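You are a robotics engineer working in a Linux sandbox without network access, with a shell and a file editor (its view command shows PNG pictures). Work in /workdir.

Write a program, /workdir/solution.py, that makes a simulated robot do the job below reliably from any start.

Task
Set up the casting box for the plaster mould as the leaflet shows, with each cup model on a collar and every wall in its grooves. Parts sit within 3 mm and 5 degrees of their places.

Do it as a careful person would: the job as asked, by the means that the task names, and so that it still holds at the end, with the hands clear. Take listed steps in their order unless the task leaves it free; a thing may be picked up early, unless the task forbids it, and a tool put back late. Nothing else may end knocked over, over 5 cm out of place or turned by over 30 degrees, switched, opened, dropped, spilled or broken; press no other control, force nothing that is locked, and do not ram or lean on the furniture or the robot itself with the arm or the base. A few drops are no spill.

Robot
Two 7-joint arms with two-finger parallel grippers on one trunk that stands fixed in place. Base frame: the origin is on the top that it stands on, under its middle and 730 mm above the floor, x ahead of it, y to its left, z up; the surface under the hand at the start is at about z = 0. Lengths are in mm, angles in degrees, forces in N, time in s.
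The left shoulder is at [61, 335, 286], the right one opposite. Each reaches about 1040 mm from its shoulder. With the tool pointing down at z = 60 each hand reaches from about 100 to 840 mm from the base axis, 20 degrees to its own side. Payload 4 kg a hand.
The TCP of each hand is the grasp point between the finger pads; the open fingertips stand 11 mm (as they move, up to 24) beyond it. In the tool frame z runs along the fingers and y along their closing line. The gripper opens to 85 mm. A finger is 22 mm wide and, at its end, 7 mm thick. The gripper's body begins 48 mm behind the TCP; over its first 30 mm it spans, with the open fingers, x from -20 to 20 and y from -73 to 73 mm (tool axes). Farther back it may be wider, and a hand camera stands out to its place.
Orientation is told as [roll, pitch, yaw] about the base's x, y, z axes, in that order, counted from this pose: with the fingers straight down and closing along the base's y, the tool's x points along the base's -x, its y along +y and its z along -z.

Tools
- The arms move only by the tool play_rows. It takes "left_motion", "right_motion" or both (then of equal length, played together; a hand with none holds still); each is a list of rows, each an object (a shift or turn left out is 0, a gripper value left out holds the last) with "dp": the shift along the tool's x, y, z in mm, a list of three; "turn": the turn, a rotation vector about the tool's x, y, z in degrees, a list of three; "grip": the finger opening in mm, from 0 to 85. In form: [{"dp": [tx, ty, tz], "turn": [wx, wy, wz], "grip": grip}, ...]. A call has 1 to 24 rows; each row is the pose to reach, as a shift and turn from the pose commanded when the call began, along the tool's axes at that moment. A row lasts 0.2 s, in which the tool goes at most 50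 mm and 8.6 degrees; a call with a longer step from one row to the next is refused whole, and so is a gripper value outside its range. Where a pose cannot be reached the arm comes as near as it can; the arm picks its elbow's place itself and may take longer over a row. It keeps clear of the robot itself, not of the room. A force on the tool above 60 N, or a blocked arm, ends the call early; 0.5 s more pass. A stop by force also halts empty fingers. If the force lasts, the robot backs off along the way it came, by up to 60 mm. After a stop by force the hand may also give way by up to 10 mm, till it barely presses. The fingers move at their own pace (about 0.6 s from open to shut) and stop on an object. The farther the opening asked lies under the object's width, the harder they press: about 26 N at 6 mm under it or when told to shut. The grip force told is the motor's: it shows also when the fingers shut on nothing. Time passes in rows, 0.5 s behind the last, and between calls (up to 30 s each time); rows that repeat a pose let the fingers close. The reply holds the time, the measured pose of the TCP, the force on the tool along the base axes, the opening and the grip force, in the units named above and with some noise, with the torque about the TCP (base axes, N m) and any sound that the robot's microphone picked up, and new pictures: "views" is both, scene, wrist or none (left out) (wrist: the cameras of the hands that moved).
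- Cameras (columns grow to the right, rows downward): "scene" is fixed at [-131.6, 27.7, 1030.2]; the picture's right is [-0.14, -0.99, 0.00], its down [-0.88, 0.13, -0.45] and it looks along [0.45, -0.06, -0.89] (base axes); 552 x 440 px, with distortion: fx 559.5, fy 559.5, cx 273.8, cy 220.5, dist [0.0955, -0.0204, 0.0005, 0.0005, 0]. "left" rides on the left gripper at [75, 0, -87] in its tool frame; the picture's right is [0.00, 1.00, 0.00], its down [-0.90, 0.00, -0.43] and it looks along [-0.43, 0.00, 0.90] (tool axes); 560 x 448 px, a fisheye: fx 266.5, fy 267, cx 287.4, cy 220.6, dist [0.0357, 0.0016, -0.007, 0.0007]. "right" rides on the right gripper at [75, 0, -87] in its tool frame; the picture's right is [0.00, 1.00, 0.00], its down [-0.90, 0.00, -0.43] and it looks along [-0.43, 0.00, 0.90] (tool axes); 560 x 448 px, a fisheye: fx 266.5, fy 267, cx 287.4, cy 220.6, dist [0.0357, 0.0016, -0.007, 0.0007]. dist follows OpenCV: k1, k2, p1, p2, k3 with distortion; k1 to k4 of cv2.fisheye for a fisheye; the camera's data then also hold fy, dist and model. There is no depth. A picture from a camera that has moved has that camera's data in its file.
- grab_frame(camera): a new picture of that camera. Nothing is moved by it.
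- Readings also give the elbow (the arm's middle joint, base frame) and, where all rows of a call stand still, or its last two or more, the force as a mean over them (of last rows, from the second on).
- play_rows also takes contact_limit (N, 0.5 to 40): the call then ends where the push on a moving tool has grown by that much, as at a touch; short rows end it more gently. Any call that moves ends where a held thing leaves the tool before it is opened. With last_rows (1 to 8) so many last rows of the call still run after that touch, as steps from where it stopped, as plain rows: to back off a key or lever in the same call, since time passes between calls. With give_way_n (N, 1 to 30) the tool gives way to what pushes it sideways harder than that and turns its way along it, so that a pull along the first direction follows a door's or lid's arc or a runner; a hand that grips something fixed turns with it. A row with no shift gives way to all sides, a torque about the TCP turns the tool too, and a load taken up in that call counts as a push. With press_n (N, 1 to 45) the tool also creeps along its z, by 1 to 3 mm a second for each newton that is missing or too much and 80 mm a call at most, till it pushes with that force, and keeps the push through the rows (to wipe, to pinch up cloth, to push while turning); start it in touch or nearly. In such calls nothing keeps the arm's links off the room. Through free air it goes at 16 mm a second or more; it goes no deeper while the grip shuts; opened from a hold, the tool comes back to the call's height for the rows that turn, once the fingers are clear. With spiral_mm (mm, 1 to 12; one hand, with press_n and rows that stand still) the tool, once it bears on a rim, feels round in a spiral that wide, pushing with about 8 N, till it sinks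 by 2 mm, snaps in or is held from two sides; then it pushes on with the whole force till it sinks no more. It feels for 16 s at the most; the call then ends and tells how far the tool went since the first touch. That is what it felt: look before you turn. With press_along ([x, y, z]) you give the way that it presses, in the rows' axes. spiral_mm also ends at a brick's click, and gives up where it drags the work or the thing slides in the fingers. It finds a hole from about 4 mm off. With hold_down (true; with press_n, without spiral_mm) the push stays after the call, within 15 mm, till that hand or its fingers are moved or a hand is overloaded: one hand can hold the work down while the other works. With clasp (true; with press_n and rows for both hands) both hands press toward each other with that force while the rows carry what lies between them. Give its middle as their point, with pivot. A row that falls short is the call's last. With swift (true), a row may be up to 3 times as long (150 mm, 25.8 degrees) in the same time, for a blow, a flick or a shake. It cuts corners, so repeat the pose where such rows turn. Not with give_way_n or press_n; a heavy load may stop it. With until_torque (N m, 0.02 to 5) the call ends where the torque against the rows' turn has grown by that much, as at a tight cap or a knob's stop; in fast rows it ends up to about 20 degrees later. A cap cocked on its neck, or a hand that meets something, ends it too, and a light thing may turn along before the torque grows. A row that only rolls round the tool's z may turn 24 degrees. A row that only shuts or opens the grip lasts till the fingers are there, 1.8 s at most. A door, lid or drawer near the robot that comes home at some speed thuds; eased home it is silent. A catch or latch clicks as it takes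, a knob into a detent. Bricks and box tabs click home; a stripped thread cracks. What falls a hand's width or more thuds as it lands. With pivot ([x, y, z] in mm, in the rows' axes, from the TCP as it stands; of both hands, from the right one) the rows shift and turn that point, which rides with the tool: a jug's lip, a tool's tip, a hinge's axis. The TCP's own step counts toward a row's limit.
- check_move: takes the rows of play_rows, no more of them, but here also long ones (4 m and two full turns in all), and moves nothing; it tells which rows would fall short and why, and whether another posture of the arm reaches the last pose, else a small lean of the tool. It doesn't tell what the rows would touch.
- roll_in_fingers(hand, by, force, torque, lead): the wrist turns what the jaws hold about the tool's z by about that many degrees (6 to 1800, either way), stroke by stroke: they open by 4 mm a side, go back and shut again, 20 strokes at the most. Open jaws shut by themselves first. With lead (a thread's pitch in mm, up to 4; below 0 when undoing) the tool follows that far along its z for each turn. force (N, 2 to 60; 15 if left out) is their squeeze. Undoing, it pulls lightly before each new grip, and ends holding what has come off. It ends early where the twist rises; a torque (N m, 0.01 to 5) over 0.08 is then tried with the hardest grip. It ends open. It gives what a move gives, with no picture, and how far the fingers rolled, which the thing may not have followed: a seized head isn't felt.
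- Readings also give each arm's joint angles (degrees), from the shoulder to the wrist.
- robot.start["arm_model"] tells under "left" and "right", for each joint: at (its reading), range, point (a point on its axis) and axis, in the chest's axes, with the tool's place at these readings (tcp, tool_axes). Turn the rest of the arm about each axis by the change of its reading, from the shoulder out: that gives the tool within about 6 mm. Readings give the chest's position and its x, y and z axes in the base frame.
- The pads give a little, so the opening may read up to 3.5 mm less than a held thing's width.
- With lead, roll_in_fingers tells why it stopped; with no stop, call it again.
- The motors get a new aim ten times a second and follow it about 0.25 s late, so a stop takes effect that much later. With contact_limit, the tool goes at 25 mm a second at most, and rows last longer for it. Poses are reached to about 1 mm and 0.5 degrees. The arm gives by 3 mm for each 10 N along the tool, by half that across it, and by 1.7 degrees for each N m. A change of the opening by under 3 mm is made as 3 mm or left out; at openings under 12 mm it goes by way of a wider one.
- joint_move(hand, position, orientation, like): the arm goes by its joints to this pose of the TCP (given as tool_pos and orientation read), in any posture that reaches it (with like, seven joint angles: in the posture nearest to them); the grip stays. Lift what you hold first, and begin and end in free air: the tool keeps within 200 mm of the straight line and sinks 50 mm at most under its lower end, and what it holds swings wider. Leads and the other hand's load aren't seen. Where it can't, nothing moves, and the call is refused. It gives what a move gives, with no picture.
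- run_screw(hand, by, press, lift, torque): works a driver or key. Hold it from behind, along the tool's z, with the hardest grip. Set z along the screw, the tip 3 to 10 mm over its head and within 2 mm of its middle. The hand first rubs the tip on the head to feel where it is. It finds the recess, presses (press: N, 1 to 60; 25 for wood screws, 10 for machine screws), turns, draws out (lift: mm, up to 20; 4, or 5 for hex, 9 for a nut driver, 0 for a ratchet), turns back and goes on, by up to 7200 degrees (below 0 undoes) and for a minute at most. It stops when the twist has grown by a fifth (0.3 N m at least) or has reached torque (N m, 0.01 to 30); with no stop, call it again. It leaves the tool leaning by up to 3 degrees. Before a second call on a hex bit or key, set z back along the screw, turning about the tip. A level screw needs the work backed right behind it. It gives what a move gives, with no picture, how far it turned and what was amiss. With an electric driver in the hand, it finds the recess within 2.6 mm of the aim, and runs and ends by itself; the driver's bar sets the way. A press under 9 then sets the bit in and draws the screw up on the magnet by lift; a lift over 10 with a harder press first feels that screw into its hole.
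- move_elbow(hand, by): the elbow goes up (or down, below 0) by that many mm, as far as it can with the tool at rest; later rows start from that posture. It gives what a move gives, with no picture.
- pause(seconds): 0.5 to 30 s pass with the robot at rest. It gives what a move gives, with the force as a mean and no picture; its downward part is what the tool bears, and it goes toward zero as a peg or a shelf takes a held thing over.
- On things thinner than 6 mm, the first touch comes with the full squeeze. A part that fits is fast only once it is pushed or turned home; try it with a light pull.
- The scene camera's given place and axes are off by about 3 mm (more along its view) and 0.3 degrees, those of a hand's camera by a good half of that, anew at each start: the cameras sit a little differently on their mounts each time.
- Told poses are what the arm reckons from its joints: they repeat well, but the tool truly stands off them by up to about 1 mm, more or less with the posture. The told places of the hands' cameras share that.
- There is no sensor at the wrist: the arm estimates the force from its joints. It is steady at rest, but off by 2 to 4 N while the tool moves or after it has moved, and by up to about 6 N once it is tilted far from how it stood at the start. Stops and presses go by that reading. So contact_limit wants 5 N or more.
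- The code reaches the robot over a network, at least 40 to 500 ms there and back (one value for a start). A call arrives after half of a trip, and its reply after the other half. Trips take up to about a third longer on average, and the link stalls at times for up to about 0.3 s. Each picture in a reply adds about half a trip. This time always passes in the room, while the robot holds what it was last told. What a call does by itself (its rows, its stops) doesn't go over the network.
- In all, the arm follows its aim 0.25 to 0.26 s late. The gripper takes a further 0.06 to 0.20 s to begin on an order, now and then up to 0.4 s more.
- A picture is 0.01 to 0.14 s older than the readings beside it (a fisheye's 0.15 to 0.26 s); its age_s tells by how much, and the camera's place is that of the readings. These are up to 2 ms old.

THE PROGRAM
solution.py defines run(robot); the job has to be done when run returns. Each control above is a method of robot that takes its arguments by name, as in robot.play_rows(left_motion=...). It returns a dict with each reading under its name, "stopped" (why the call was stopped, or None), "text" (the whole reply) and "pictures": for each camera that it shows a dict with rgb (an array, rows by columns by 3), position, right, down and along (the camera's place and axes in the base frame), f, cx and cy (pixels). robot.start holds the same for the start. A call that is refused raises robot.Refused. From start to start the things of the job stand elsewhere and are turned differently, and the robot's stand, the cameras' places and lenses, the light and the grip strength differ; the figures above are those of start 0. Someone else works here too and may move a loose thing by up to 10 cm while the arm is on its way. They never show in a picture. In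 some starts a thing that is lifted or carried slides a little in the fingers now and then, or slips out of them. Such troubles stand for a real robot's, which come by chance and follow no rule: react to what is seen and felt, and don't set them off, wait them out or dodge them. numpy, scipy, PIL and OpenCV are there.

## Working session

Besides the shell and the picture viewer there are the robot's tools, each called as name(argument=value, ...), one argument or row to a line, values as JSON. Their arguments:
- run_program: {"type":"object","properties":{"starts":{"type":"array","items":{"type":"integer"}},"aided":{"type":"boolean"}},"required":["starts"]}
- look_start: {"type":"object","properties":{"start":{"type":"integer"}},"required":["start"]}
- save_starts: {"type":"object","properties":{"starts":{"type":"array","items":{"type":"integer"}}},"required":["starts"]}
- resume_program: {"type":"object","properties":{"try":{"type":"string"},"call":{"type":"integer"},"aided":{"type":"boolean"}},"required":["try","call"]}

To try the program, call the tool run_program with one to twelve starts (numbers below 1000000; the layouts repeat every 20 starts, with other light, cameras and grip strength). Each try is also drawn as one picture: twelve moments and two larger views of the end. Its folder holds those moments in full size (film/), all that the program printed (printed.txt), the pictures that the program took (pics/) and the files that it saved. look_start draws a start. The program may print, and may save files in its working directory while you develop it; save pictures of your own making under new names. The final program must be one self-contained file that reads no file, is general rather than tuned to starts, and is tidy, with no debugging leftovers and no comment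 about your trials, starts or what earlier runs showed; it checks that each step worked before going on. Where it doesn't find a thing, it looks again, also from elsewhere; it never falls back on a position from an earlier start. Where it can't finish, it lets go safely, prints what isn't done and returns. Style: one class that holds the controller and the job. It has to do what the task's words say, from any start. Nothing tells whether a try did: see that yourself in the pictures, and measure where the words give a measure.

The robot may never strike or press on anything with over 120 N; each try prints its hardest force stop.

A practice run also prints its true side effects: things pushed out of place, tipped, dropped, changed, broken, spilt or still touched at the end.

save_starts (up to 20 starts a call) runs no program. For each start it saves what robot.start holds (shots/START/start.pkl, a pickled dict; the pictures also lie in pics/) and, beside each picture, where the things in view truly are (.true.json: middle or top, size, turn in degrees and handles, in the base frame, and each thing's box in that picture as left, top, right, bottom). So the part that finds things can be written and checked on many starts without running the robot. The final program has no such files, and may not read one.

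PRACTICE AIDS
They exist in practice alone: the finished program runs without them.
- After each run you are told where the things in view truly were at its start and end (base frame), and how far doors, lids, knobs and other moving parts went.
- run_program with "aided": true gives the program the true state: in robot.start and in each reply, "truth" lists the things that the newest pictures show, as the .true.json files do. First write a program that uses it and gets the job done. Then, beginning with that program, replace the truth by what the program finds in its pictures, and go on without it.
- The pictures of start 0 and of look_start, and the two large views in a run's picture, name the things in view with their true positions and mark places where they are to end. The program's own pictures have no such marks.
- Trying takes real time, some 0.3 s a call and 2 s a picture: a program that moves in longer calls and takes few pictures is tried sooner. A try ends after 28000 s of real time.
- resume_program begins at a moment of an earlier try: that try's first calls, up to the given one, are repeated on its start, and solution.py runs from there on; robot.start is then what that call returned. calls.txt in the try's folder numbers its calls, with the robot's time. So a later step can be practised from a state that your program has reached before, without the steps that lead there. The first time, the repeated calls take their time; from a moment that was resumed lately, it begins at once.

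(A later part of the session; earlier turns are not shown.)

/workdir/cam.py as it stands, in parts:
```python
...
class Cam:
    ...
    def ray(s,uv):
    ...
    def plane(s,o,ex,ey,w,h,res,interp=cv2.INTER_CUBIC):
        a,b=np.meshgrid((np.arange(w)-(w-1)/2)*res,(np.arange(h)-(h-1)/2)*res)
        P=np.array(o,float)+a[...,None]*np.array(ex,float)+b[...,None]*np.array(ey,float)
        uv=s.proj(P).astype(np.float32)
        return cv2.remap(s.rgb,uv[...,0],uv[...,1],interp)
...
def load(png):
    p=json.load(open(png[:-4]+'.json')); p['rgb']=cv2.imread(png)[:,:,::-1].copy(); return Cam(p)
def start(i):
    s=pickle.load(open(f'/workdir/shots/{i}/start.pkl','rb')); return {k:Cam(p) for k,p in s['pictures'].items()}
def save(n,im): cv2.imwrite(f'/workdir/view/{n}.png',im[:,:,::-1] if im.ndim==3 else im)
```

View /workdir/view/a.png

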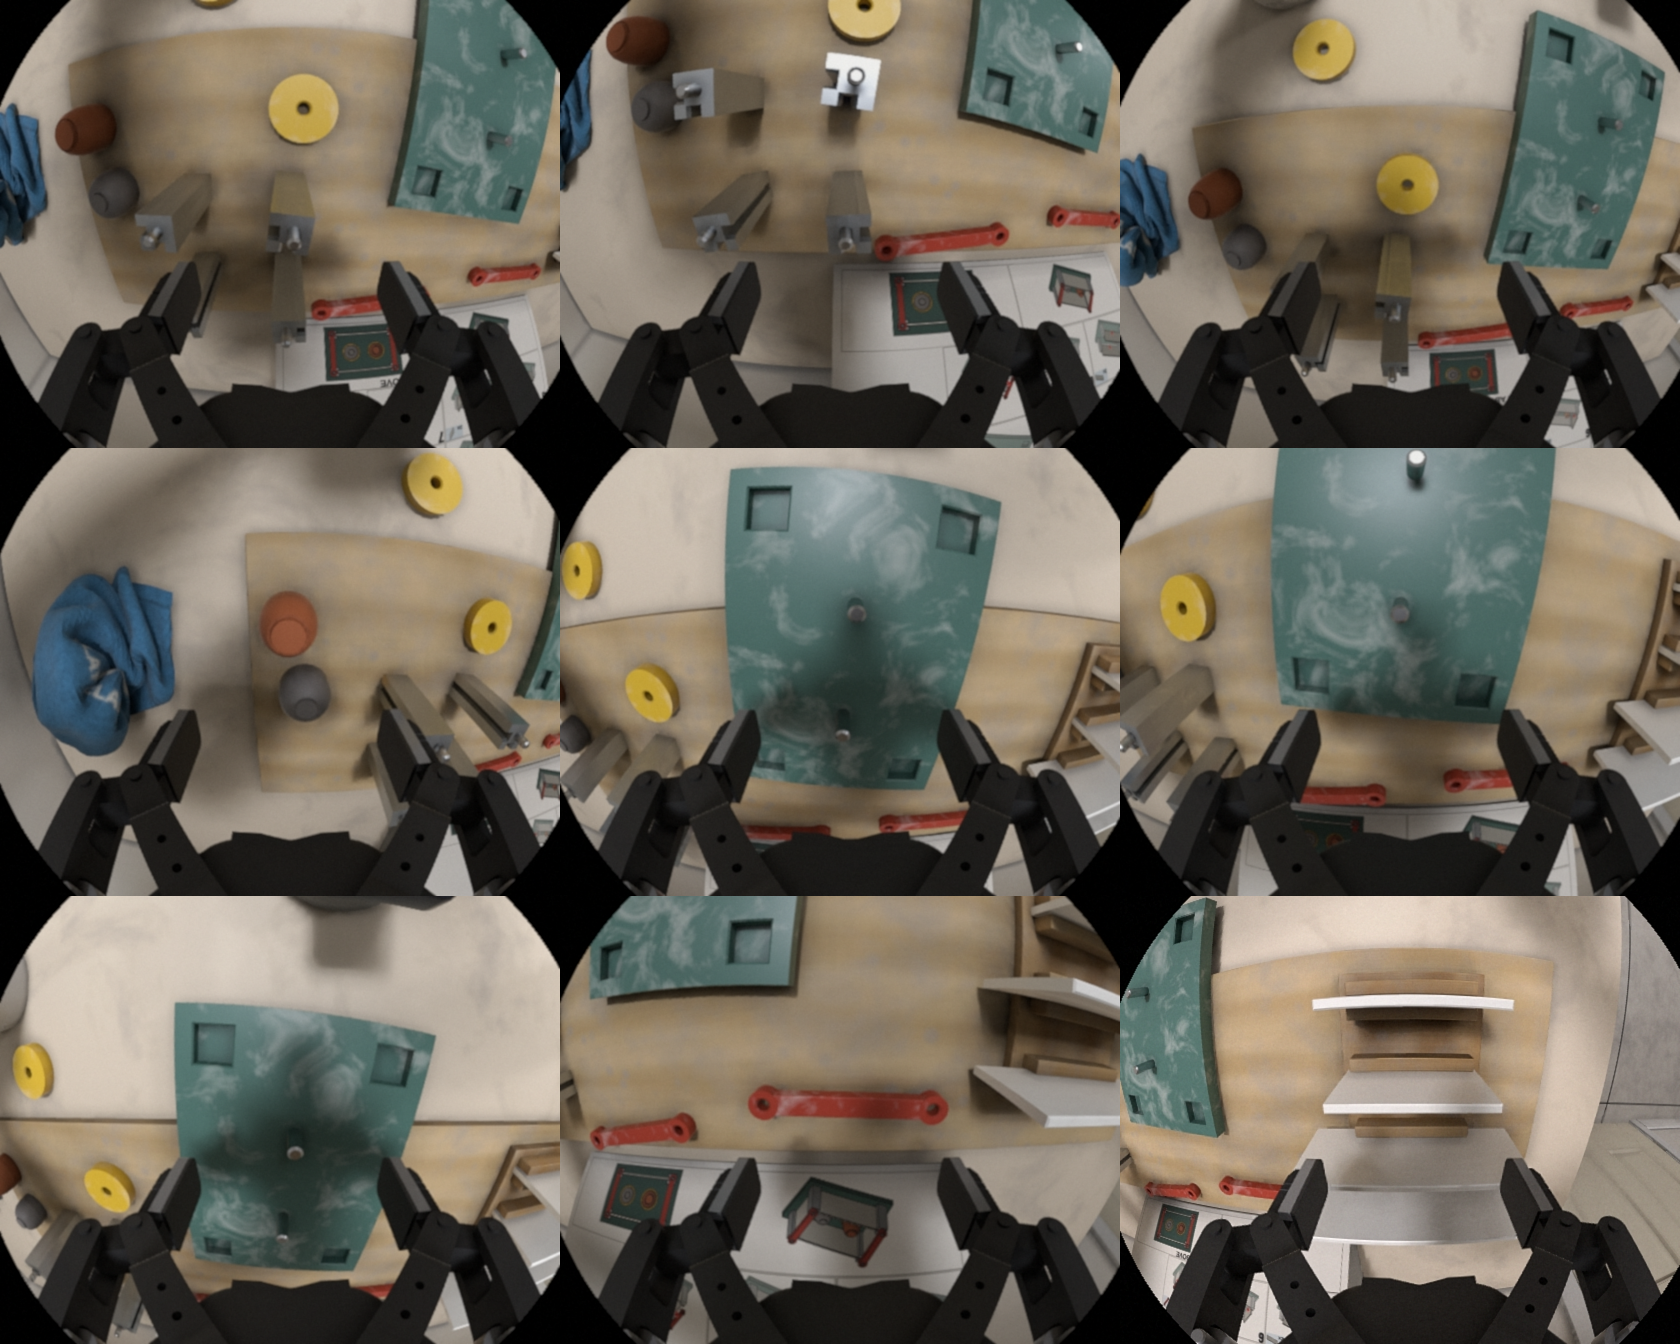

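```bash
cd /workdir && cat >> cam.py <<'E'
def grid(im,half,res,step=10):
    im=np.ascontiguousarray(im); n=im.shape[0]
    for v in np.arange(-(half//step)*step,half+1,step):
        k=int(round(v/res+(n-1)/2))
        cv2.line(im,(k,0),(k,8),(0,255,255),1); cv2.line(im,(0,k),(8,k),(0,255,255),1)
        for w in np.arange(-(half//step)*step,half+1,step):
            cv2.circle(im,(k,int(round(w/res+(n-1)/2))),1,(255,0,255),-1)
    return im
def rect(c,p,yaw,half,res,step=10):
    a=np.radians(yaw); ex=np.array([np.cos(a),np.sin(a),0]); ey=np.array([np.sin(a),-np.cos(a),0]); n=int(2*half/res)
    return grid(c.plane(p,ex,ey,n,n,res),half,res,step)
E
python3 -c "
from cam import *
L=lambda n: load(f'runs/003_start0/pics/{n}.png')
ims=[rect(L('028_right'),(350,-230,112),-98,25,0.1,5),rect(L('028_right'),(350,-315,112),-93,25,0.1,5),rect(L('028_right'),(435,-230,112),2,25,0.1,5),rect(L('024_right'),(281,-218,26),0,40,0.16,5),
rect(L('040_right'),(248,-34,31),-6,140,0.56),rect(L('047_right'),(248,-34,31),-6,140,0.56),rect(L('051_right'),(465,75,25),-92,80,0.32),rect(L('054_left'),(255,255,108),-90,80,0.32)]
save('a',np.vstack([np.hstack([i[:499,:499] for i in ims[:4]]),np.hstack([i[:499,:499] for i in ims[4:]])]))
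"
```

```text
(no output)
```

View /workdir/view/a.png

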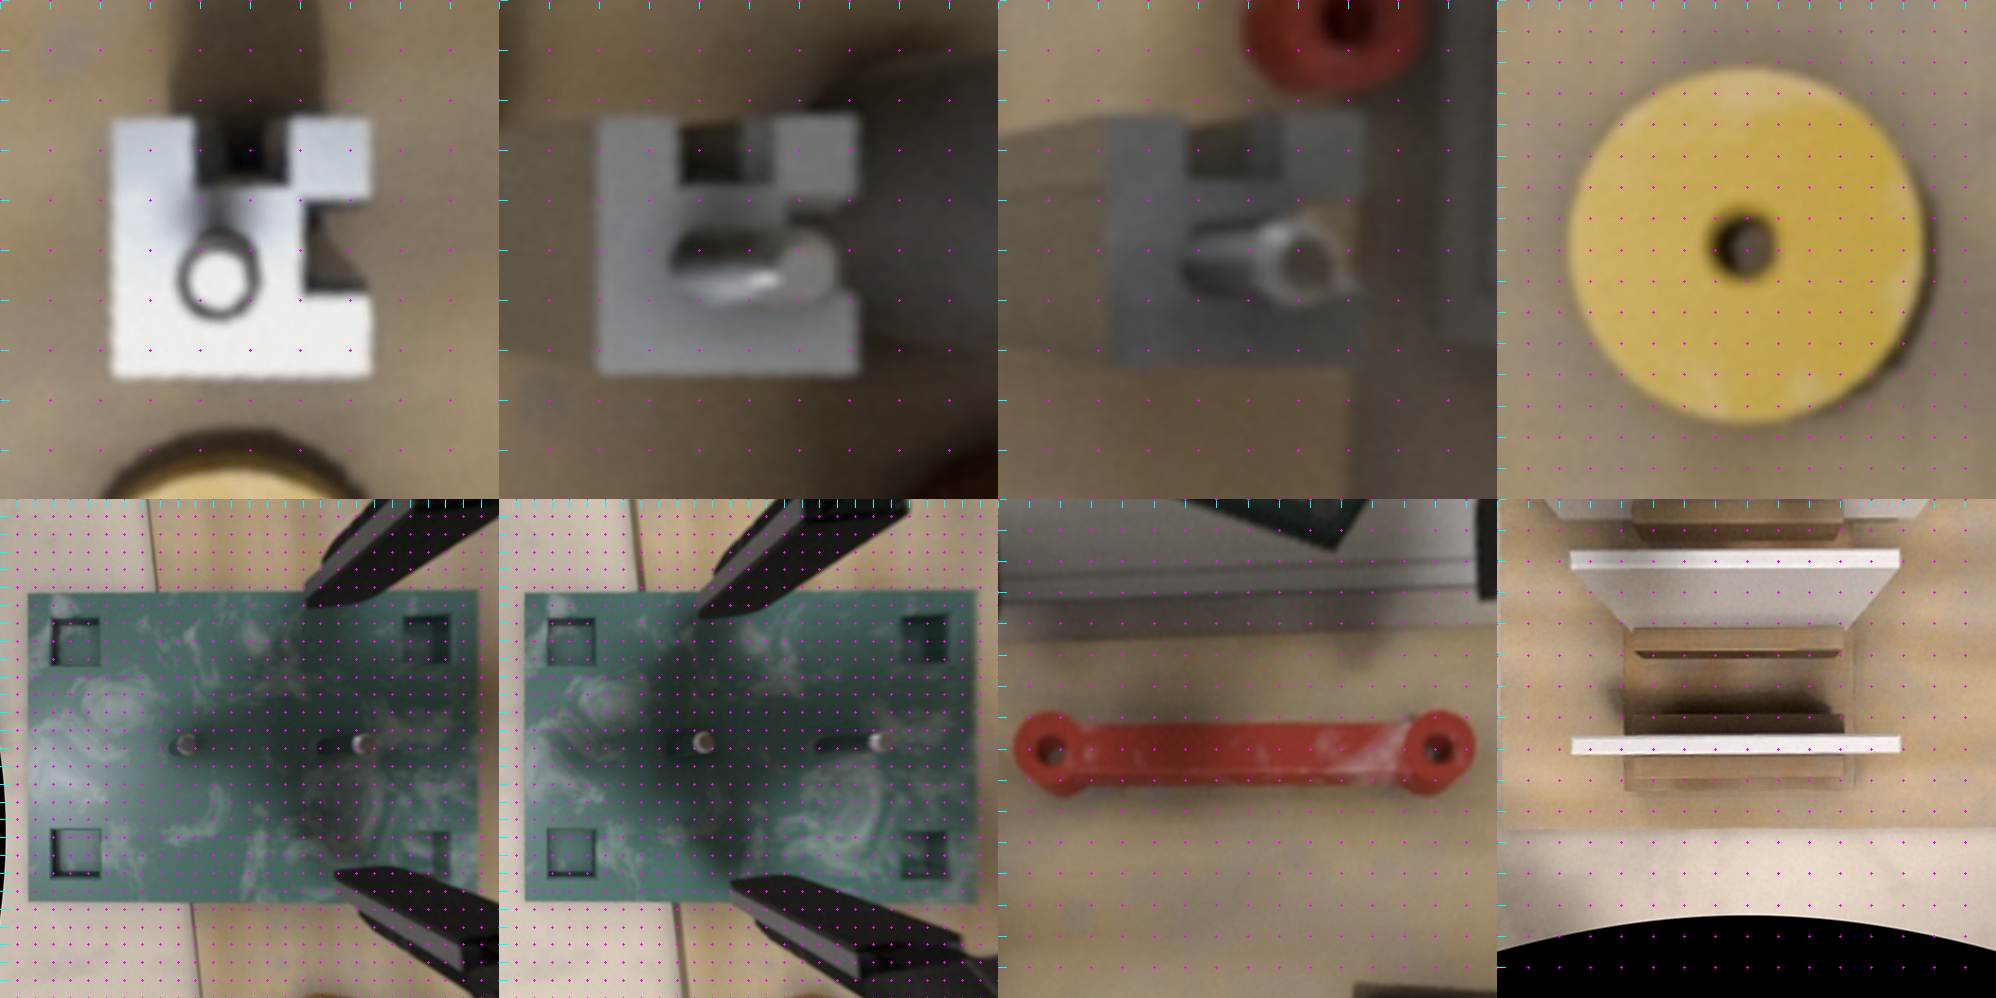

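```bash
cd /workdir && cat > mv.py <<'E'
import numpy as np, pickle
from scipy.spatial.transform import Rotation as Rot
R0=np.diag([-1.,1,-1])
def rpy(r,p,y): return Rot.from_euler('xyz',[r,p,y],degrees=True).as_matrix()@R0
class M:
    def __init__(s,robot):
        s.r=robot; s.last=robot.start; s.cmd={h:s.pose(h) for h in ('left','right')}; s.log=[]
    def pose(s,h):
        return np.array(s.last[h+'_tool_pos'],float), rpy(*s.last[h+'_orientation'])
    def rows(s,h,p,R,step=45,ang=8):
        p0,Ra=s.cmd[h]
        d=Ra.T@(np.array(p,float)-p0); w=Rot.from_matrix(Ra.T@R).as_rotvec(degrees=True)
        n=max(1,int(np.ceil(max(np.linalg.norm(d)/step,np.linalg.norm(w)/ang))))
        return [{'dp':list(map(float,d*(i+1)/n)),'turn':list(map(float,w*(i+1)/n))} for i in range(n)]
    def go(s,h,p,R=None,grip=None,step=45,ang=8,hold=0,**kw):
        if R is None: R=s.cmd[h][1]
        while True:
            p0,Ra=s.cmd[h]
            rows=s.rows(h,p,R,step,ang); n=len(rows)
            m=min(n,24-hold); rows=rows[:m]
            if m==n: rows+=[dict(rows[-1]) for _ in range(hold)]
            if grip is not None:
                for r in rows: r['grip']=grip
            k=dict(kw)
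            if m<n: k.pop('views',None)
            s.last=s.r.play_rows(**{h+'_motion':rows},**k)
            s.cmd[h]=(p0+Ra@rows[-1]['dp'],Ra@Rot.from_rotvec(rows[-1]['turn'],degrees=True).as_matrix())
            if s.last['pictures']: s.log.append(s.last)
            extra=[l for l in s.last['text'].split('\n') if not l.startswith(('left_','right_','chest','time','left j','right j'))]
            if extra: print('   TEXT',extra)
            if s.last['stopped']: print('STOP',s.last['stopped']); s.cmd[h]=s.pose(h)
            if m==n or s.last['stopped']: return s.last
    def err(s,h,p,R):
        q,Q=s.pose(h); return q-np.array(p), Rot.from_matrix(Q@R.T).as_rotvec(degrees=True)
    def show(s,h,tag=''):
        l=s.last; print(tag,l['time'],l[h+'_tool_pos'],l[h+'_orientation'],'F',l[h+'_wrist_force'],'g',l[h+'_grip_width'],l[h+'_gripper_force'],[int(a) for a in l[h+'_joint angles']])
    def dump(s): pickle.dump(s.log,open('log.pkl','wb'))
E
cat mv.py > solution.py; cat >> solution.py <<'E'
def run(robot):
    np.set_printoptions(precision=2,suppress=True)
    m=M(robot); h='right'
    m.go('left',[330,380,330],rpy(0,0,0))
    for p,yaw in (([330,-100,200],0),([250,-30,180],-60),([200,0,200],-120),([300,50,200],-170)):
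        R=rpy(0,0,yaw); p=np.array(p,float)
        m.go(h,p,R); print('arrive',*m.err(h,p,R),m.last['right_joint angles'])
        m.go(h,p,R,hold=3); print(' hold',*m.err(h,p,R))
        for i in range(3):
            e,w=m.err(h,p,R); c,C=m.cmd[h]
            m.go(h,c-e,Rot.from_rotvec(-w,degrees=True).as_matrix()@C,hold=1); print(' corr',*m.err(h,p,R))
        c,C=m.cmd[h]
        for dz in (3,6,12,20):
            m.go(h,c-[0,0,dz],C,step=1.5); print(' down',dz,*m.err(h,p-[0,0,dz],R),m.last['right_wrist_force'])
    m.go(h,[300,-100,220],rpy(0,0,-90)); m.go(h,[330,-200,220],rpy(0,0,0)); m.show(h)
    for p,R in (([155,-293,30],rpy(0,0,0)),([155,-293,30],rpy(0,30,24)),([144,-326,40],rpy(0,35,0)),([120,0,130],rpy(0,0,0)),([330,-200,220],rpy(0,0,120))):
        rows=m.rows(h,p,R,60,20)
        r=robot.check_move(right_motion=rows); print({k:v for k,v in r.items() if k!='truth'})
    m.dump()
E
```

```text
(no output)
```

run_program(
  starts=[0],
)

```text
start 0: the program ran to its end; ended at 71 s after 44 calls; force stops 2, the hardest at 60 N; side effects: none; picture: runs/004_start0/film.png
truly, at the start (base frame, mm): casting base middle [248.0, -34.0, 35.0], turned -6.0 degrees; model collar middle [281.0, -218.0, 19.0], turned 13.0 degrees; cup model middle [283.0, -420.0, 38.0], turned -70.0 degrees; model collar middle [155.0, -293.0, 7.0], turned -102.0 degrees; cup model middle [350.0, -405.0, 32.0], turned -90.0 degrees; corner post middle [350.0, -230.0, 68.0], turned -98.0 degrees; corner post middle [350.0, -315.0, 68.0], turned -93.0 degrees; corner post middle [435.0, -230.0, 68.0], turned 2.0 degrees; corner post middle [435.0, -315.0, 68.0], turned 7.0 degrees; long wall middle [435.0, 255.0, 66.0], turned -90.0 degrees;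 long wall middle [375.0, 255.0, 66.0], turned -90.0 degrees; short wall middle [315.0, 255.0, 66.0], turned -90.0 degrees; short wall middle [255.0, 255.0, 66.0], turned -90.0 degrees; tie bar middle [465.0, 75.0, 19.0], turned -92.0 degrees; tie bar middle [492.0, -130.0, 19.0], turned -83.0 degrees; wall holder middle [345.0, 255.0, 28.0], turned -90.0 degrees
truly, at the end (base frame, mm): casting base middle [248.0, -34.0, 35.0], turned -6.0 degrees; model collar middle [281.0, -218.0, 19.0], turned 13.0 degrees; cup model middle [283.0, -420.0, 38.0], turned -70.0 degrees; model collar middle [155.0, -293.0, 7.0], turned -102.0 degrees; cup model middle [350.0, -405.0, 32.0], turned -90.0 degrees; corner post middle [350.0, -230.0, 68.0], turned -98.0 degrees; corner post middle [350.0, -315.0, 68.0], turned -93.0 degrees; corner post middle [435.0, -230.0, 68.0], turned 2.0 degrees; corner post middle [435.0, -315.0, 68.0], turned 7.0 degrees; long wall middle [435.0, 255.0, 66.0], turned -90.0 degrees; long wall middle [375.0, 255.0, 66.0], turned -90.0 degrees; short wall middle [315.0, 255.0, 66.0], turned -90.0 degrees; short wall middle [255.0, 255.0, 66.0], turned -90.0 degrees; tie bar middle [465.0, 75.0, 19.0], turned -92.0 degrees; tie bar middle [492.0, -130.0, 19.0], turned -83.0 degrees; mould board middle [360.0, -35.0, 6.0], turned -90.0 degrees
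k or arm so far: 68 N', 'stops so far: 13, the hardest at 60 N']
 down 3 [ 78.9 -45.7 133.2] [ 4.89 -5.27 33.08] [1.3, 0.2, -2.0]
   TEXT ['hardest press of base, trunk or arm so far: 68 N', 'stops so far: 13, the hardest at 60 N']
 down 6 [ 78.8 -45.8 132.9] [ 4.89 -5.27 33.08] [-0.3, -0.8, -0.4]
   TEXT ['hardest press of base, trunk or arm so far: 68 N', 'stops so far: 13, the hardest at 60 N']
 down 12 [ 79.1 -45.7 133. ] [ 4.89 -5.27 33.08] [0.9, 0.0, -2.1]
   TEXT ['hardest press of base, trunk or arm so far: 68 N', 'stops so far: 13, the hardest at 60 N']
 down 20 [ 78.9 -45.8 133.3] [ 4.89 -5.27 33.08] [-0.2, -1.8, -1.2]
   TEXT ['hardest press of base, trunk or arm so far: 68 N', 'stops so far: 13, the hardest at 60 N']
   TEXT ['hardest press of base, trunk or arm so far: 68 N', 'stops so far: 13, the hardest at 60 N']
 69.1 [329.4, -199.6, 219.6] [0.2, 0.3, -0.1] F [0.5, -0.2, -2.0] g 85.2 0.2 [150, -63, 62, 119, 52, 97, 79]
{'stopped': None, 'text': 'right hand would fall short: row 3, 4, 5 (row 3: joint 4 at its end (1 is at the shoulder); short by 28.0 mm and 0.0 degrees; no clear posture reaches the last pose from here; it does with the tool turned by [-21.0, 21.0, 0.0] degrees about the base axes)', 'right hand would fall short': 'row 3, 4, 5 (row 3: joint 4 at its end (1 is at the shoulder); short by 28.0 mm and 0.0 degrees; no clear posture reaches the last pose from here; it does with the tool turned by [-21.0, 21.0, 0.0] degrees about the base axes)', 'pictures': {}}
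{'stopped': None, 'text': 'every row is in reach', 'every row is in reach': '', 'pictures': {}}
{'stopped': None, 'text': 'every row is in reach', 'every row is in reach': '', 'pictures': {}}
{'stopped': None, 'text': 'right hand would fall short: row 4, 5, 6 (row 4: joint 1 at its end (1 is at the shoulder); short by 21.0 mm and 0.0 degrees; another posture of the arm reaches the last pose)', 'right hand would fall short': 'row 4, 5, 6 (row 4: joint 1 at its end (1 is at the shoulder); short by 21.0 mm and 0.0 degrees; another posture of the arm reaches the last pose)', 'pictures': {}}
{'stopped': None, 'text': 'right hand would fall short: row 6 (row 6: joint 6, 7 at its end (1 is at the shoulder); short by 2.0 mm and 8.0 degrees; another posture of the arm reaches the last pose)', 'right hand would fall short': 'row 6 (row 6: joint 6, 7 at its end (1 is at the shoulder); short by 2.0 mm and 8.0 degrees; another posture of the arm reaches the last pose)', 'pictures': {}}
```

```bash
cd /workdir && cat runs/004_start0/printed.txt; ls runs/004_start0
```

```text
   TEXT ['the right forearm leant on something, up to 10 N', 'stops so far: 1, the hardest at 60 N', 'stopped in row 2 (right hand): the force on the tool passed its limit at 60 N (the readings are from after the stop); the commanded pose is now the measured one']
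STOP stopped in row 2 (right hand): the force on the tool passed its limit at 60 N (the readings are from after the stop); the commanded pose is now the measured one
arrive [  50.4 -139.3  151. ] [ 0.  -0.1  0.1] [125.3, -28.1, 77.7, 96.9, 27.5, 89.6, 130.7]
   TEXT ['the right forearm leant on something, up to 57 N', 'hardest press of base, trunk or arm so far: 41 N', 'stops so far: 2, the hardest at 60 N', 'stopped in row 2 (right hand): the arm was blocked (forearm on something outside); the commanded pose is now the measured one']
STOP stopped in row 2 (right hand): the arm was blocked (forearm on something outside); the commanded pose is now the measured one
 hold [  54.  -134.   149.3] [ 0.5 -1.  -0.3]
   TEXT ['the right forearm leant on something, up to 39 N', 'hardest press of base, trunk or arm so far: 41 N', 'stops so far: 3, the hardest at 60 N', 'stopped in row 2 (right hand): the arm was blocked (forearm on something outside); the commanded pose is now the measured one']
STOP stopped in row 2 (right hand): the arm was blocked (forearm on something outside); the commanded pose is now the measured one
 corr [  57.4 -131.1  149.6] [ 0.89 -1.61 -0.99]
   TEXT ['the right forearm leant on something, up to 74 N', 'hardest press of base, trunk or arm so far: 50 N', 'stops so far: 4, the hardest at 60 N', 'stopped in row 2 (right hand): the arm was blocked; the commanded pose is now the measured one']
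STOP stopped in row 2 (right hand): the arm was blocked; the commanded pose is now the measured one
 corr [  63.2 -125.3  149.1] [ 1.55 -2.83 -1.96]
   TEXT ['the right forearm leant on something, up to 70 N', 'hardest press of base, trunk or arm so far: 68 N', 'stops so far: 5, the hardest at 60 N', 'stopped in row 2 (right hand): the arm was blocked; the commanded pose is now the measured one']
STOP stopped in row 2 (right hand): the arm was blocked; the commanded pose is now the measured one
 corr [  68. -115.  148.] [ 2.19 -3.96 -3.02]
   TEXT ['the right forearm leant on something, up to 26 N', 'hardest press of base, trunk or arm so far: 68 N', 'stops so far: 5, the hardest at 60 N']
 down 3 [  69.9 -114.1  151.1] [ 2.18 -4.36 -3.11] [1.1, -1.3, -0.3]
   TEXT ['the right forearm leant on something, up to 42 N', 'hardest press of base, trunk or arm so far: 68 N', 'stops so far: 5, the hardest at 60 N']
 down 6 [  71.8 -113.2  154.1] [ 2.36 -4.67 -3.3 ] [0.9, -0.8, -1.6]
   TEXT ['the right forearm leant on something, up to 52 N', 'hardest press of base, trunk or arm so far: 68 N', 'stops so far: 6, the hardest at 60 N', 'stopped in row 3 (right hand): the arm was blocked (forearm on something outside); the commanded pose is now the measured one']
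STOP stopped in row 3 (right hand): the arm was blocked (forearm on something outside); the commanded pose is now the measured one
 down 12 [  72.3 -112.9  159.9] [ 2.27 -4.77 -3.1 ] [0.7, 0.3, -1.9]
   TEXT ['the right forearm leant on something, up to 38 N', 'hardest press of base, trunk or arm so far: 68 N', 'stops so far: 7, the hardest at 60 N', 'stopped in row 7 (right hand): the arm was blocked (forearm on something outside); the commanded pose is now the measured one']
STOP stopped in row 7 (right hand): the arm was blocked (forearm on something outside); the commanded pose is now the measured one
 down 20 [  74.3 -111.   166.1] [ 2.63 -5.78 -3.26] [1.4, -0.4, -0.2]
   TEXT ['the right forearm leant on something, up to 31 N', 'hardest press of base, trunk or arm so far: 68 N', 'stops so far: 8, the hardest at 60 N', 'stopped in row 2 (right hand): the arm was blocked; the commanded pose is now the measured one']
STOP stopped in row 2 (right hand): the arm was blocked; the commanded pose is now the measured one
arrive [ 152.7 -176.3  164.7] [-0.5  -6.58 54.99] [127.2, -26.0, 79.4, 98.6, 28.5, 81.2, 124.3]
   TEXT ['right hand out of reach, approached as far as the arm can: row 7 (row 7: joint 1 at its end (1 is at the shoulder); short by 31.0 mm and 6.0 degrees)', 'the right forearm leant on something, up to 22 N', 'hardest press of base, trunk or arm so far: 68 N', 'stops so far: 8, the hardest at 60 N']
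 hold [ 18.9 -18.   18.4] [ 0.3  -0.64  5.6 ]
   TEXT ['right hand out of reach, approached as far as the arm can: row 1 (row 1: joint 1 at its end (1 is at the shoulder); short by 31.0 mm and 5.0 degrees)', 'hardest press of base, trunk or arm so far: 68 N', 'stops so far: 8, the hardest at 60 N']
 corr [ 18.9 -17.1  18.2] [ 0.29 -0.64  5.1 ]
   TEXT ['right hand out of reach, approached as far as the arm can: row 1 (row 1: joint 1 at its end (1 is at the shoulder); short by 31.0 mm and 5.0 degrees)', 'hardest press of base, trunk or arm so far: 68 N', 'stops so far: 8, the hardest at 60 N']
 corr [ 18.9 -17.   17.6] [ 0.57 -0.71  4.6 ]
   TEXT ['right hand out of reach, approached as far as the arm can: row 1 (row 1: joint 1 at its end (1 is at the shoulder); short by 30.0 mm and 4.0 degrees)', 'hardest press of base, trunk or arm so far: 68 N', 'stops so far: 8, the hardest at 60 N']
 corr [ 18.2 -15.8  17.7] [ 0.57 -0.71  4.6 ]
   TEXT ['hardest press of base, trunk or arm so far: 68 N', 'stops so far: 8, the hardest at 60 N']
 down 3 [ 18.9 -16.   17.6] [ 1.08 -1.33  4.6 ] [2.4, -0.4, -0.8]
   TEXT ['hardest press of base, trunk or arm so far: 68 N', 'stops so far: 8, the hardest at 60 N']
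 down 6 [ 20.5 -15.   19.9] [ 1.07 -1.34  4.1 ] [1.0, 0.4, -1.4]
   TEXT ['hardest press of base, trunk or arm so far: 68 N', 'stops so far: 8, the hardest at 60 N']
 down 12 [ 22.7 -14.4  21.6] [ 1.52 -1.29  3.99] [0.5, -0.2, -0.1]
   TEXT ['right hand out of reach, approached as far as the arm can: row 5 (row 5: joint 1 at its end (1 is at the shoulder); short by 3.0 mm and 1.0 degrees)', 'hardest press of base, trunk or arm so far: 68 N', 'stops so far: 8, the hardest at 60 N']
 down 20 [ 24.3 -13.2  25.1] [ 1.89 -1.53  3.58] [-0.1, 1.4, -3.0]
   TEXT ['hardest press of base, trunk or arm so far: 68 N', 'stops so far: 8, the hardest at 60 N']
arrive [ 83.  -67.9  78.7] [ 2.98 -3.79 19.  ] [157.3, -26.1, 83.4, 110.1, 29.8, 70.9, -4.0]
   TEXT ['hardest press of base, trunk or arm so far: 68 N', 'stops so far: 8, the hardest at 60 N']
 hold [ 83.  -67.9  78.5] [ 3.08 -3.82 19.1 ]
   TEXT ['right hand out of reach, approached as far as the arm can: row 2 (row 2: joint 1 at its end (1 is at the shoulder); short by 4.0 mm and 1.0 degrees)', 'hardest press of base, trunk or arm so far: 68 N', 'stops so far: 8, the hardest at 60 N']
 corr [ 22.  -41.2  26.6] [ 1.03 -1.3   6.89]
   TEXT ['right hand out of reach, approached as far as the arm can: row 1 (row 1: joint 1 at its end (1 is at the shoulder); short by 26.0 mm and 3.0 degrees)', 'hardest press of base, trunk or arm so far: 68 N', 'stops so far: 8, the hardest at 60 N']
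 corr [ 22.  -40.3  26.7] [ 1.16 -1.25  6.89]
   TEXT ['right hand out of reach, approached as far as the arm can: row 1 (row 1: joint 1 at its end (1 is at the shoulder); short by 26.0 mm and 3.0 degrees)', 'hardest press of base, trunk or arm so far: 68 N', 'stops so far: 8, the hardest at 60 N']
 corr [ 21.2 -39.2  26.9] [ 1.25 -1.3   6.39]
   TEXT ['hardest press of base, trunk or arm so far: 68 N', 'stops so far: 8, the hardest at 60 N']
 down 3 [ 20.8 -39.5  26.2] [ 1.74 -1.44  6.49] [0.6, 0.0, -1.9]
   TEXT ['hardest press of base, trunk or arm so far: 68 N', 'stops so far: 8, the hardest at 60 N']
 down 6 [ 21.1 -40.6  26.9] [ 1.74 -1.44  6.39] [0.6, -0.6, -2.0]
   TEXT ['right hand out of reach, approached as far as the arm can: row 2 (row 2: joint 1 at its end (1 is at the shoulder); short by 3.0 mm and 0.0 degrees)', 'hardest press of base, trunk or arm so far: 68 N', 'stops so far: 8, the hardest at 60 N']
 down 12 [ 22.2 -39.8  32.9] [ 1.74 -1.44  6.49] [-0.1, -0.2, -1.0]
   TEXT ['right hand out of reach, approached as far as the arm can: row 3 (row 3: joint 1 at its end (1 is at the shoulder); short by 3.0 mm and 1.0 degrees)', 'hardest press of base, trunk or arm so far: 68 N', 'stops so far: 8, the hardest at 60 N']
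 down 20 [ 24.8 -37.8  39.8] [ 2.54 -1.63  5.99] [-0.1, 0.0, -1.1]
   TEXT ['the right wrist leant on something, up to 46 N', 'hardest press of base, trunk or arm so far: 68 N', 'stops so far: 9, the hardest at 60 N', 'stopped in row 7 (right hand): the arm was blocked (hand on something outside); the commanded pose is now the measured one']
STOP stopped in row 7 (right hand): the arm was blocked (hand on something outside); the commanded pose is now the measured one
arrive [102.2 -60.2 166.6] [ 6.04 -6.63 42.44] [172.2, -30.8, 100.5, 79.9, 31.0, 84.7, -15.6]
   TEXT ['right hand out of reach, approached as far as the arm can: row 2 (row 2: joint 1 at its end (1 is at the shoulder); short by 13.0 mm and 2.0 degrees)', 'the right forearm leant on something, up to 21 N', 'hardest press of base, trunk or arm so far: 68 N', 'stops so far: 10, the hardest at 60 N', 'stopped in row 2 (right hand): the force on the tool passed its limit at 60 N (the readings are from after the stop); the commanded pose is now the measured one']
STOP stopped in row 2 (right hand): the force on the tool passed its limit at 60 N (the readings are from after the stop); the commanded pose is now the measured one
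 hold [ 96.7 -57.  155.7] [ 5.64 -6.18 39.46]
   TEXT ['the right forearm leant on something, up to 23 N', 'hardest press of base, trunk or arm so far: 68 N', 'stops so far: 11, the hardest at 60 N', 'stopped in row 1 (right hand): the arm was blocked; the commanded pose is now the measured one']
STOP stopped in row 1 (right hand): the arm was blocked; the commanded pose is now the measured one
 corr [ 88.  -50.4 145.5] [ 5.27 -5.71 36.77]
   TEXT ['right hand out of reach, approached as far as the arm can: row 1 (row 1: joint 1 at its end (1 is at the shoulder); short by 17.0 mm and 3.0 degrees)', 'the right forearm leant on something, up to 24 N', 'hardest press of base, trunk or arm so far: 68 N', 'stops so far: 12, the hardest at 60 N', 'stopped in row 1 (right hand): the arm was blocked; the commanded pose is now the measured one']
STOP stopped in row 1 (right hand): the arm was blocked; the commanded pose is now the measured one
 corr [ 84.5 -48.2 141.7] [ 5.32 -5.58 35.28]
   TEXT ['right hand out of reach, approached as far as the arm can: row 1 (row 1: joint 1 at its end (1 is at the shoulder); short by 12.0 mm and 3.0 degrees)', 'the right forearm leant on something, up to 15 N', 'hardest press of base, trunk or arm so far: 68 N', 'stops so far: 13, the hardest at 60 N', 'stopped in row 2 (right hand): the arm was blocked; the commanded pose is now the measured one']
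STOP stopped in row 2 (right hand): the arm was blocked; the commanded pose is now the measured one
 corr [ 79.5 -46.8 133.5] [ 4.89 -5.27 33.08]
   TEXT ['hardest press of base, trunk or arm so far: 68 N', 'stops so far: 13, the hardest at 60 N']
 down 3 [ 78.9 -45.7 133.2] [ 4.89 -5.27 33.08] [1.3, 0.2, -2.0]
   TEXT ['hardest press of base, trunk or arm so far: 68 N', 'stops so far: 13, the hardest at 60 N']
 down 6 [ 78.8 -45.8 132.9] [ 4.89 -5.27 33.08] [-0.3, -0.8, -0.4]
   TEXT ['hardest press of base, trunk or arm so far: 68 N', 'stops so far: 13, the hardest at 60 N']
 down 12 [ 79.1 -45.7 133. ] [ 4.89 -5.27 33.08] [0.9, 0.0, -2.1]
   TEXT ['hardest press of base, trunk or arm so far: 68 N', 'stops so far: 13, the hardest at 60 N']
 down 20 [ 78.9 -45.8 133.3] [ 4.89 -5.27 33.08] [-0.2, -1.8, -1.2]
   TEXT ['hardest press of base, trunk or arm so far: 68 N', 'stops so far: 13, the hardest at 60 N']
   TEXT ['hardest press of base, trunk or arm so far: 68 N', 'stops so far: 13, the hardest at 60 N']
 69.1 [329.4, -199.6, 219.6] [0.2, 0.3, -0.1] F [0.5, -0.2, -2.0] g 85.2 0.2 [150, -63, 62, 119, 52, 97, 79]
{'stopped': None, 'text': 'right hand would fall short: row 3, 4, 5 (row 3: joint 4 at its end (1 is at the shoulder); short by 28.0 mm and 0.0 degrees; no clear posture reaches the last pose from here; it does with the tool turned by [-21.0, 21.0, 0.0] degrees about the base axes)', 'right hand would fall short': 'row 3, 4, 5 (row 3: joint 4 at its end (1 is at the shoulder); short by 28.0 mm and 0.0 degrees; no clear posture reaches the last pose from here; it does with the tool turned by [-21.0, 21.0, 0.0] degrees about the base axes)', 'pictures': {}}
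{'stopped': None, 'text': 'every row is in reach', 'every row is in reach': '', 'pictures': {}}
{'stopped': None, 'text': 'every row is in reach', 'every row is in reach': '', 'pictures': {}}
{'stopped': None, 'text': 'right hand would fall short: row 4, 5, 6 (row 4: joint 1 at its end (1 is at the shoulder); short by 21.0 mm and 0.0 degrees; another posture of the arm reaches the last pose)', 'right hand would fall short': 'row 4, 5, 6 (row 4: joint 1 at its end (1 is at the shoulder); short by 21.0 mm and 0.0 degrees; another posture of the arm reaches the last pose)', 'pictures': {}}
{'stopped': None, 'text': 'right hand would fall short: row 6 (row 6: joint 6, 7 at its end (1 is at the shoulder); short by 2.0 mm and 8.0 degrees; another posture of the arm reaches the last pose)', 'right hand would fall short': 'row 6 (row 6: joint 6, 7 at its end (1 is at the shoulder); short by 2.0 mm and 8.0 degrees; another posture of the arm reaches the last pose)', 'pictures': {}}
calls.txt
film
film.png
log.pkl
pics
printed.txt
solution.py
```

View /workdir/runs/004_start0/film.png

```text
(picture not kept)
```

```bash
cd /workdir && sed -i "s/            if s.last\['stopped'\]: print('STOP',s.last\['stopped'\]); s.cmd\[h\]=s.pose(h)/            if s.last['stopped']:\n                s.cmd[h]=s.pose(h)\n                if 'contact_limit' not in kw: s.dump(); raise SystemExit/" mv.py && cat mv.py > solution.py; cat >> solution.py <<'E'
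def run(robot):
    np.set_printoptions(precision=2,suppress=True)
    m=M(robot); h='left'
    m.go(h,[340,200,250],rpy(0,0,0))
    m.go(h,[450,150,330],rpy(0,-60,0)); m.show(h)
    m.go(h,[450,100,400],rpy(0,-90,-30),hold=2,views='wrist'); m.show(h)
    m.go(h,[400,50,400],rpy(0,-90,-70),hold=2,views='wrist'); m.show(h)
    m.go(h,[500,50,400],rpy(0,-90,-70),hold=2,views='wrist'); m.show(h)
    m.go(h,[480,300,400],rpy(0,-90,-10),hold=2,views='wrist'); m.show(h)
    m.dump()
E
```

```text
(no output)
```

run_program(
  starts=[0],
)

```text
start 0: the program ran to its end; ended at 14 s after 6 calls; force stops 0; side effects: none; picture: runs/005_start0/film.png
truly, at the start (base frame, mm): casting base middle [248.0, -34.0, 35.0], turned -6.0 degrees; model collar middle [281.0, -218.0, 19.0], turned 13.0 degrees; cup model middle [283.0, -420.0, 38.0], turned -70.0 degrees; model collar middle [155.0, -293.0, 7.0], turned -102.0 degrees; cup model middle [350.0, -405.0, 32.0], turned -90.0 degrees; corner post middle [350.0, -230.0, 68.0], turned -98.0 degrees; corner post middle [350.0, -315.0, 68.0], turned -93.0 degrees; corner post middle [435.0, -230.0, 68.0], turned 2.0 degrees; corner post middle [435.0, -315.0, 68.0], turned 7.0 degrees; long wall middle [435.0, 255.0, 66.0], turned -90.0 degrees; long wall middle [375.0, 255.0, 66.0], turned -90.0 degrees; short wall middle [315.0, 255.0, 66.0], turned -90.0 degrees; short wall middle [255.0, 255.0, 66.0], turned -90.0 degrees; tie bar middle [465.0, 75.0, 19.0], turned -92.0 degrees; tie bar middle [492.0, -130.0, 19.0], turned -83.0 degrees; wall holder middle [345.0, 255.0, 28.0], turned -90.0 degrees
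truly, at the end (base frame, mm): casting base middle [248.0, -34.0, 35.0], turned -6.0 degrees; model collar middle [281.0, -218.0, 19.0], turned 13.0 degrees; cup model middle [283.0, -420.0, 38.0], turned -70.0 degrees; model collar middle [155.0, -293.0, 7.0], turned -102.0 degrees; cup model middle [350.0, -405.0, 32.0], turned -90.0 degrees; corner post middle [350.0, -230.0, 68.0], turned -98.0 degrees; corner post middle [350.0, -315.0, 68.0], turned -93.0 degrees; corner post middle [435.0, -230.0, 68.0], turned 2.0 degrees; corner post middle [435.0, -315.0, 68.0], turned 7.0 degrees; long wall middle [435.0, 255.0, 66.0], turned -90.0 degrees; long wall middle [375.0, 255.0, 66.0], turned -90.0 degrees; short wall middle [315.0, 255.0, 66.0], turned -90.0 degrees; short wall middle [255.0, 255.0, 66.0], turned -90.0 degrees; tie bar middle [465.0, 75.0, 19.0], turned -92.0 degrees; tie bar middle [492.0, -130.0, 19.0], turned -83.0 degrees; wall holder middle [345.0, 255.0, 28.0], turned -90.0 degrees
 4.5 [449.9, 149.3, 329.5] [-0.1, -59.8, -0.2] F [0.2, -0.6, -2.8] g 85.2 0.0 [7, 0, -47, 134, 90, 45, 55]
   TEXT ['left hand out of reach, approached as far as the arm can: row 3 (row 3: joint 4 at its end (1 is at the shoulder); short by 6.0 mm and 3.0 degrees)']
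 6.3 [449.4, 128.3, 359.9] [-5.6, -72.7, -7.2] F [1.8, 0.6, -2.8] g 85.2 0.0 [6, -1, -44, 145, 126, 46, 27]
   TEXT ['left hand out of reach, approached as far as the arm can: row 1 (row 1: joint 4 at its end (1 is at the shoulder); short by 10.0 mm and 6.0 degrees)']
 7.9 [448.7, 126.9, 359.9] [-5.6, -72.7, -7.7] F [1.3, 0.2, -3.6] g 85.2 0.1 [-5, -1, -55, 145, 128, 45, 26]
   TEXT ['left hand out of reach, approached as far as the arm can: row 1 (row 1: joint 4 at its end (1 is at the shoulder); short by 23.0 mm and 0.0 degrees)']
 10.4 [455.3, 135.6, 359.7] [-5.7, -72.7, -7.5] F [0.6, -0.4, -1.7] g 85.2 0.1 [-38, -8, -76, 145, 144, 36, 11]
   TEXT ["left hand out of reach, approached as far as the arm can: row 6 (row 6: the arm would meet the robot's body; short by 31.0 mm and 7.0 degrees)"]
 14.0 [324.0, 208.6, 403.8] [32.3, -72.8, -8.2] F [-0.3, -1.0, -2.8] g 85.2 0.0 [-42, -75, -49, 130, 161, -38, -22]
```

```bash
cd /workdir && cat > showlog.py <<'E'
import sys,pickle,cv2,numpy as np
d=sys.argv[1]; L=pickle.load(open(d+'/log.pkl','rb'))
ims=[(i,c,p['rgb']) for i,l in enumerate(L) for c,p in l['pictures'].items()]
if len(sys.argv)>2: ims=ims[int(sys.argv[2]):int(sys.argv[3])]
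out=[]
for i,c,im in ims:
    b=np.zeros((448,560,3),np.uint8); b[:im.shape[0],:im.shape[1]]=im[:,:,::-1]; cv2.putText(b,f'{i} {c}',(3,20),0,0.7,(0,255,255),2); out.append(b)
n=2 if len(out)<=4 else 3
while len(out)%n: out.append(out[0]*0)
cv2.imwrite('/workdir/view/a.png',np.vstack([np.hstack(out[i:i+n]) for i in range(0,len(out),n)]))
E
python3 showlog.py runs/005_start0
```

```text
(no output)
```

View /workdir/view/a.png

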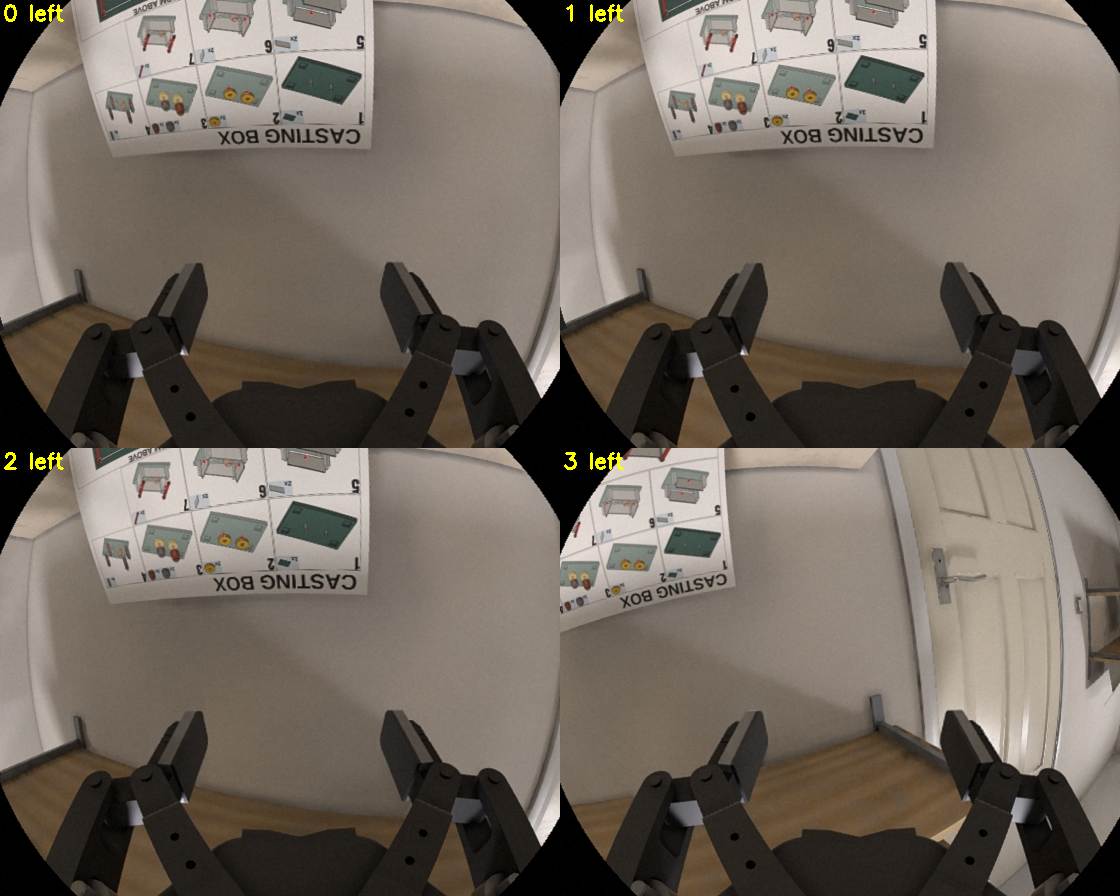

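```bash
cd /workdir && python3 -c "
from cam import *
L=pickle.load(open('runs/005_start0/log.pkl','rb'))
C=[Cam(l['pictures']['left']) for l in L]
for c,uv in ((C[2],(81,299)),(C[3],(318,282))):
    d=c.ray(np.array(uv,float))
    for x in (800,850,900): print(x,c.p+d*(x-c.p[0])/d[0])
c=C[3]; d=c.ray(np.array([330,12.])); print('table/wall',c.p+d*(0-c.p[2])/d[2])
c=C[0]; d=c.ray(np.array([30,92.])); print('table/wall',c.p+d*(0-c.p[2])/d[2])
ims=[]
for i in (3,4,7,9,11,17,19,13):
    c=start(i)['scene']; b=np.zeros((440,552,3),np.uint8); b[:]=c.rgb; cv2.putText(b,str(i),(3,430),0,0.8,(255,255,0),2); ims.append(b[:220])
save('a',np.vstack([np.hstack(ims[i:i+2]) for i in range(0,8,2)]))
"
```

```text
800 [ 800.         -581.73393583  660.52882194]
850 [ 850.         -664.33379461  699.29432931]
900 [ 900.         -746.9336534   738.05983667]
800 [800.         455.18536592 645.91417837]
850 [850.         479.50912188 671.37265062]
900 [900.         503.83287784 696.83112287]
table/wall [687.14924009 539.65469767   0.        ]
table/wall [ 747.77339059 -810.45718936    0.        ]
```

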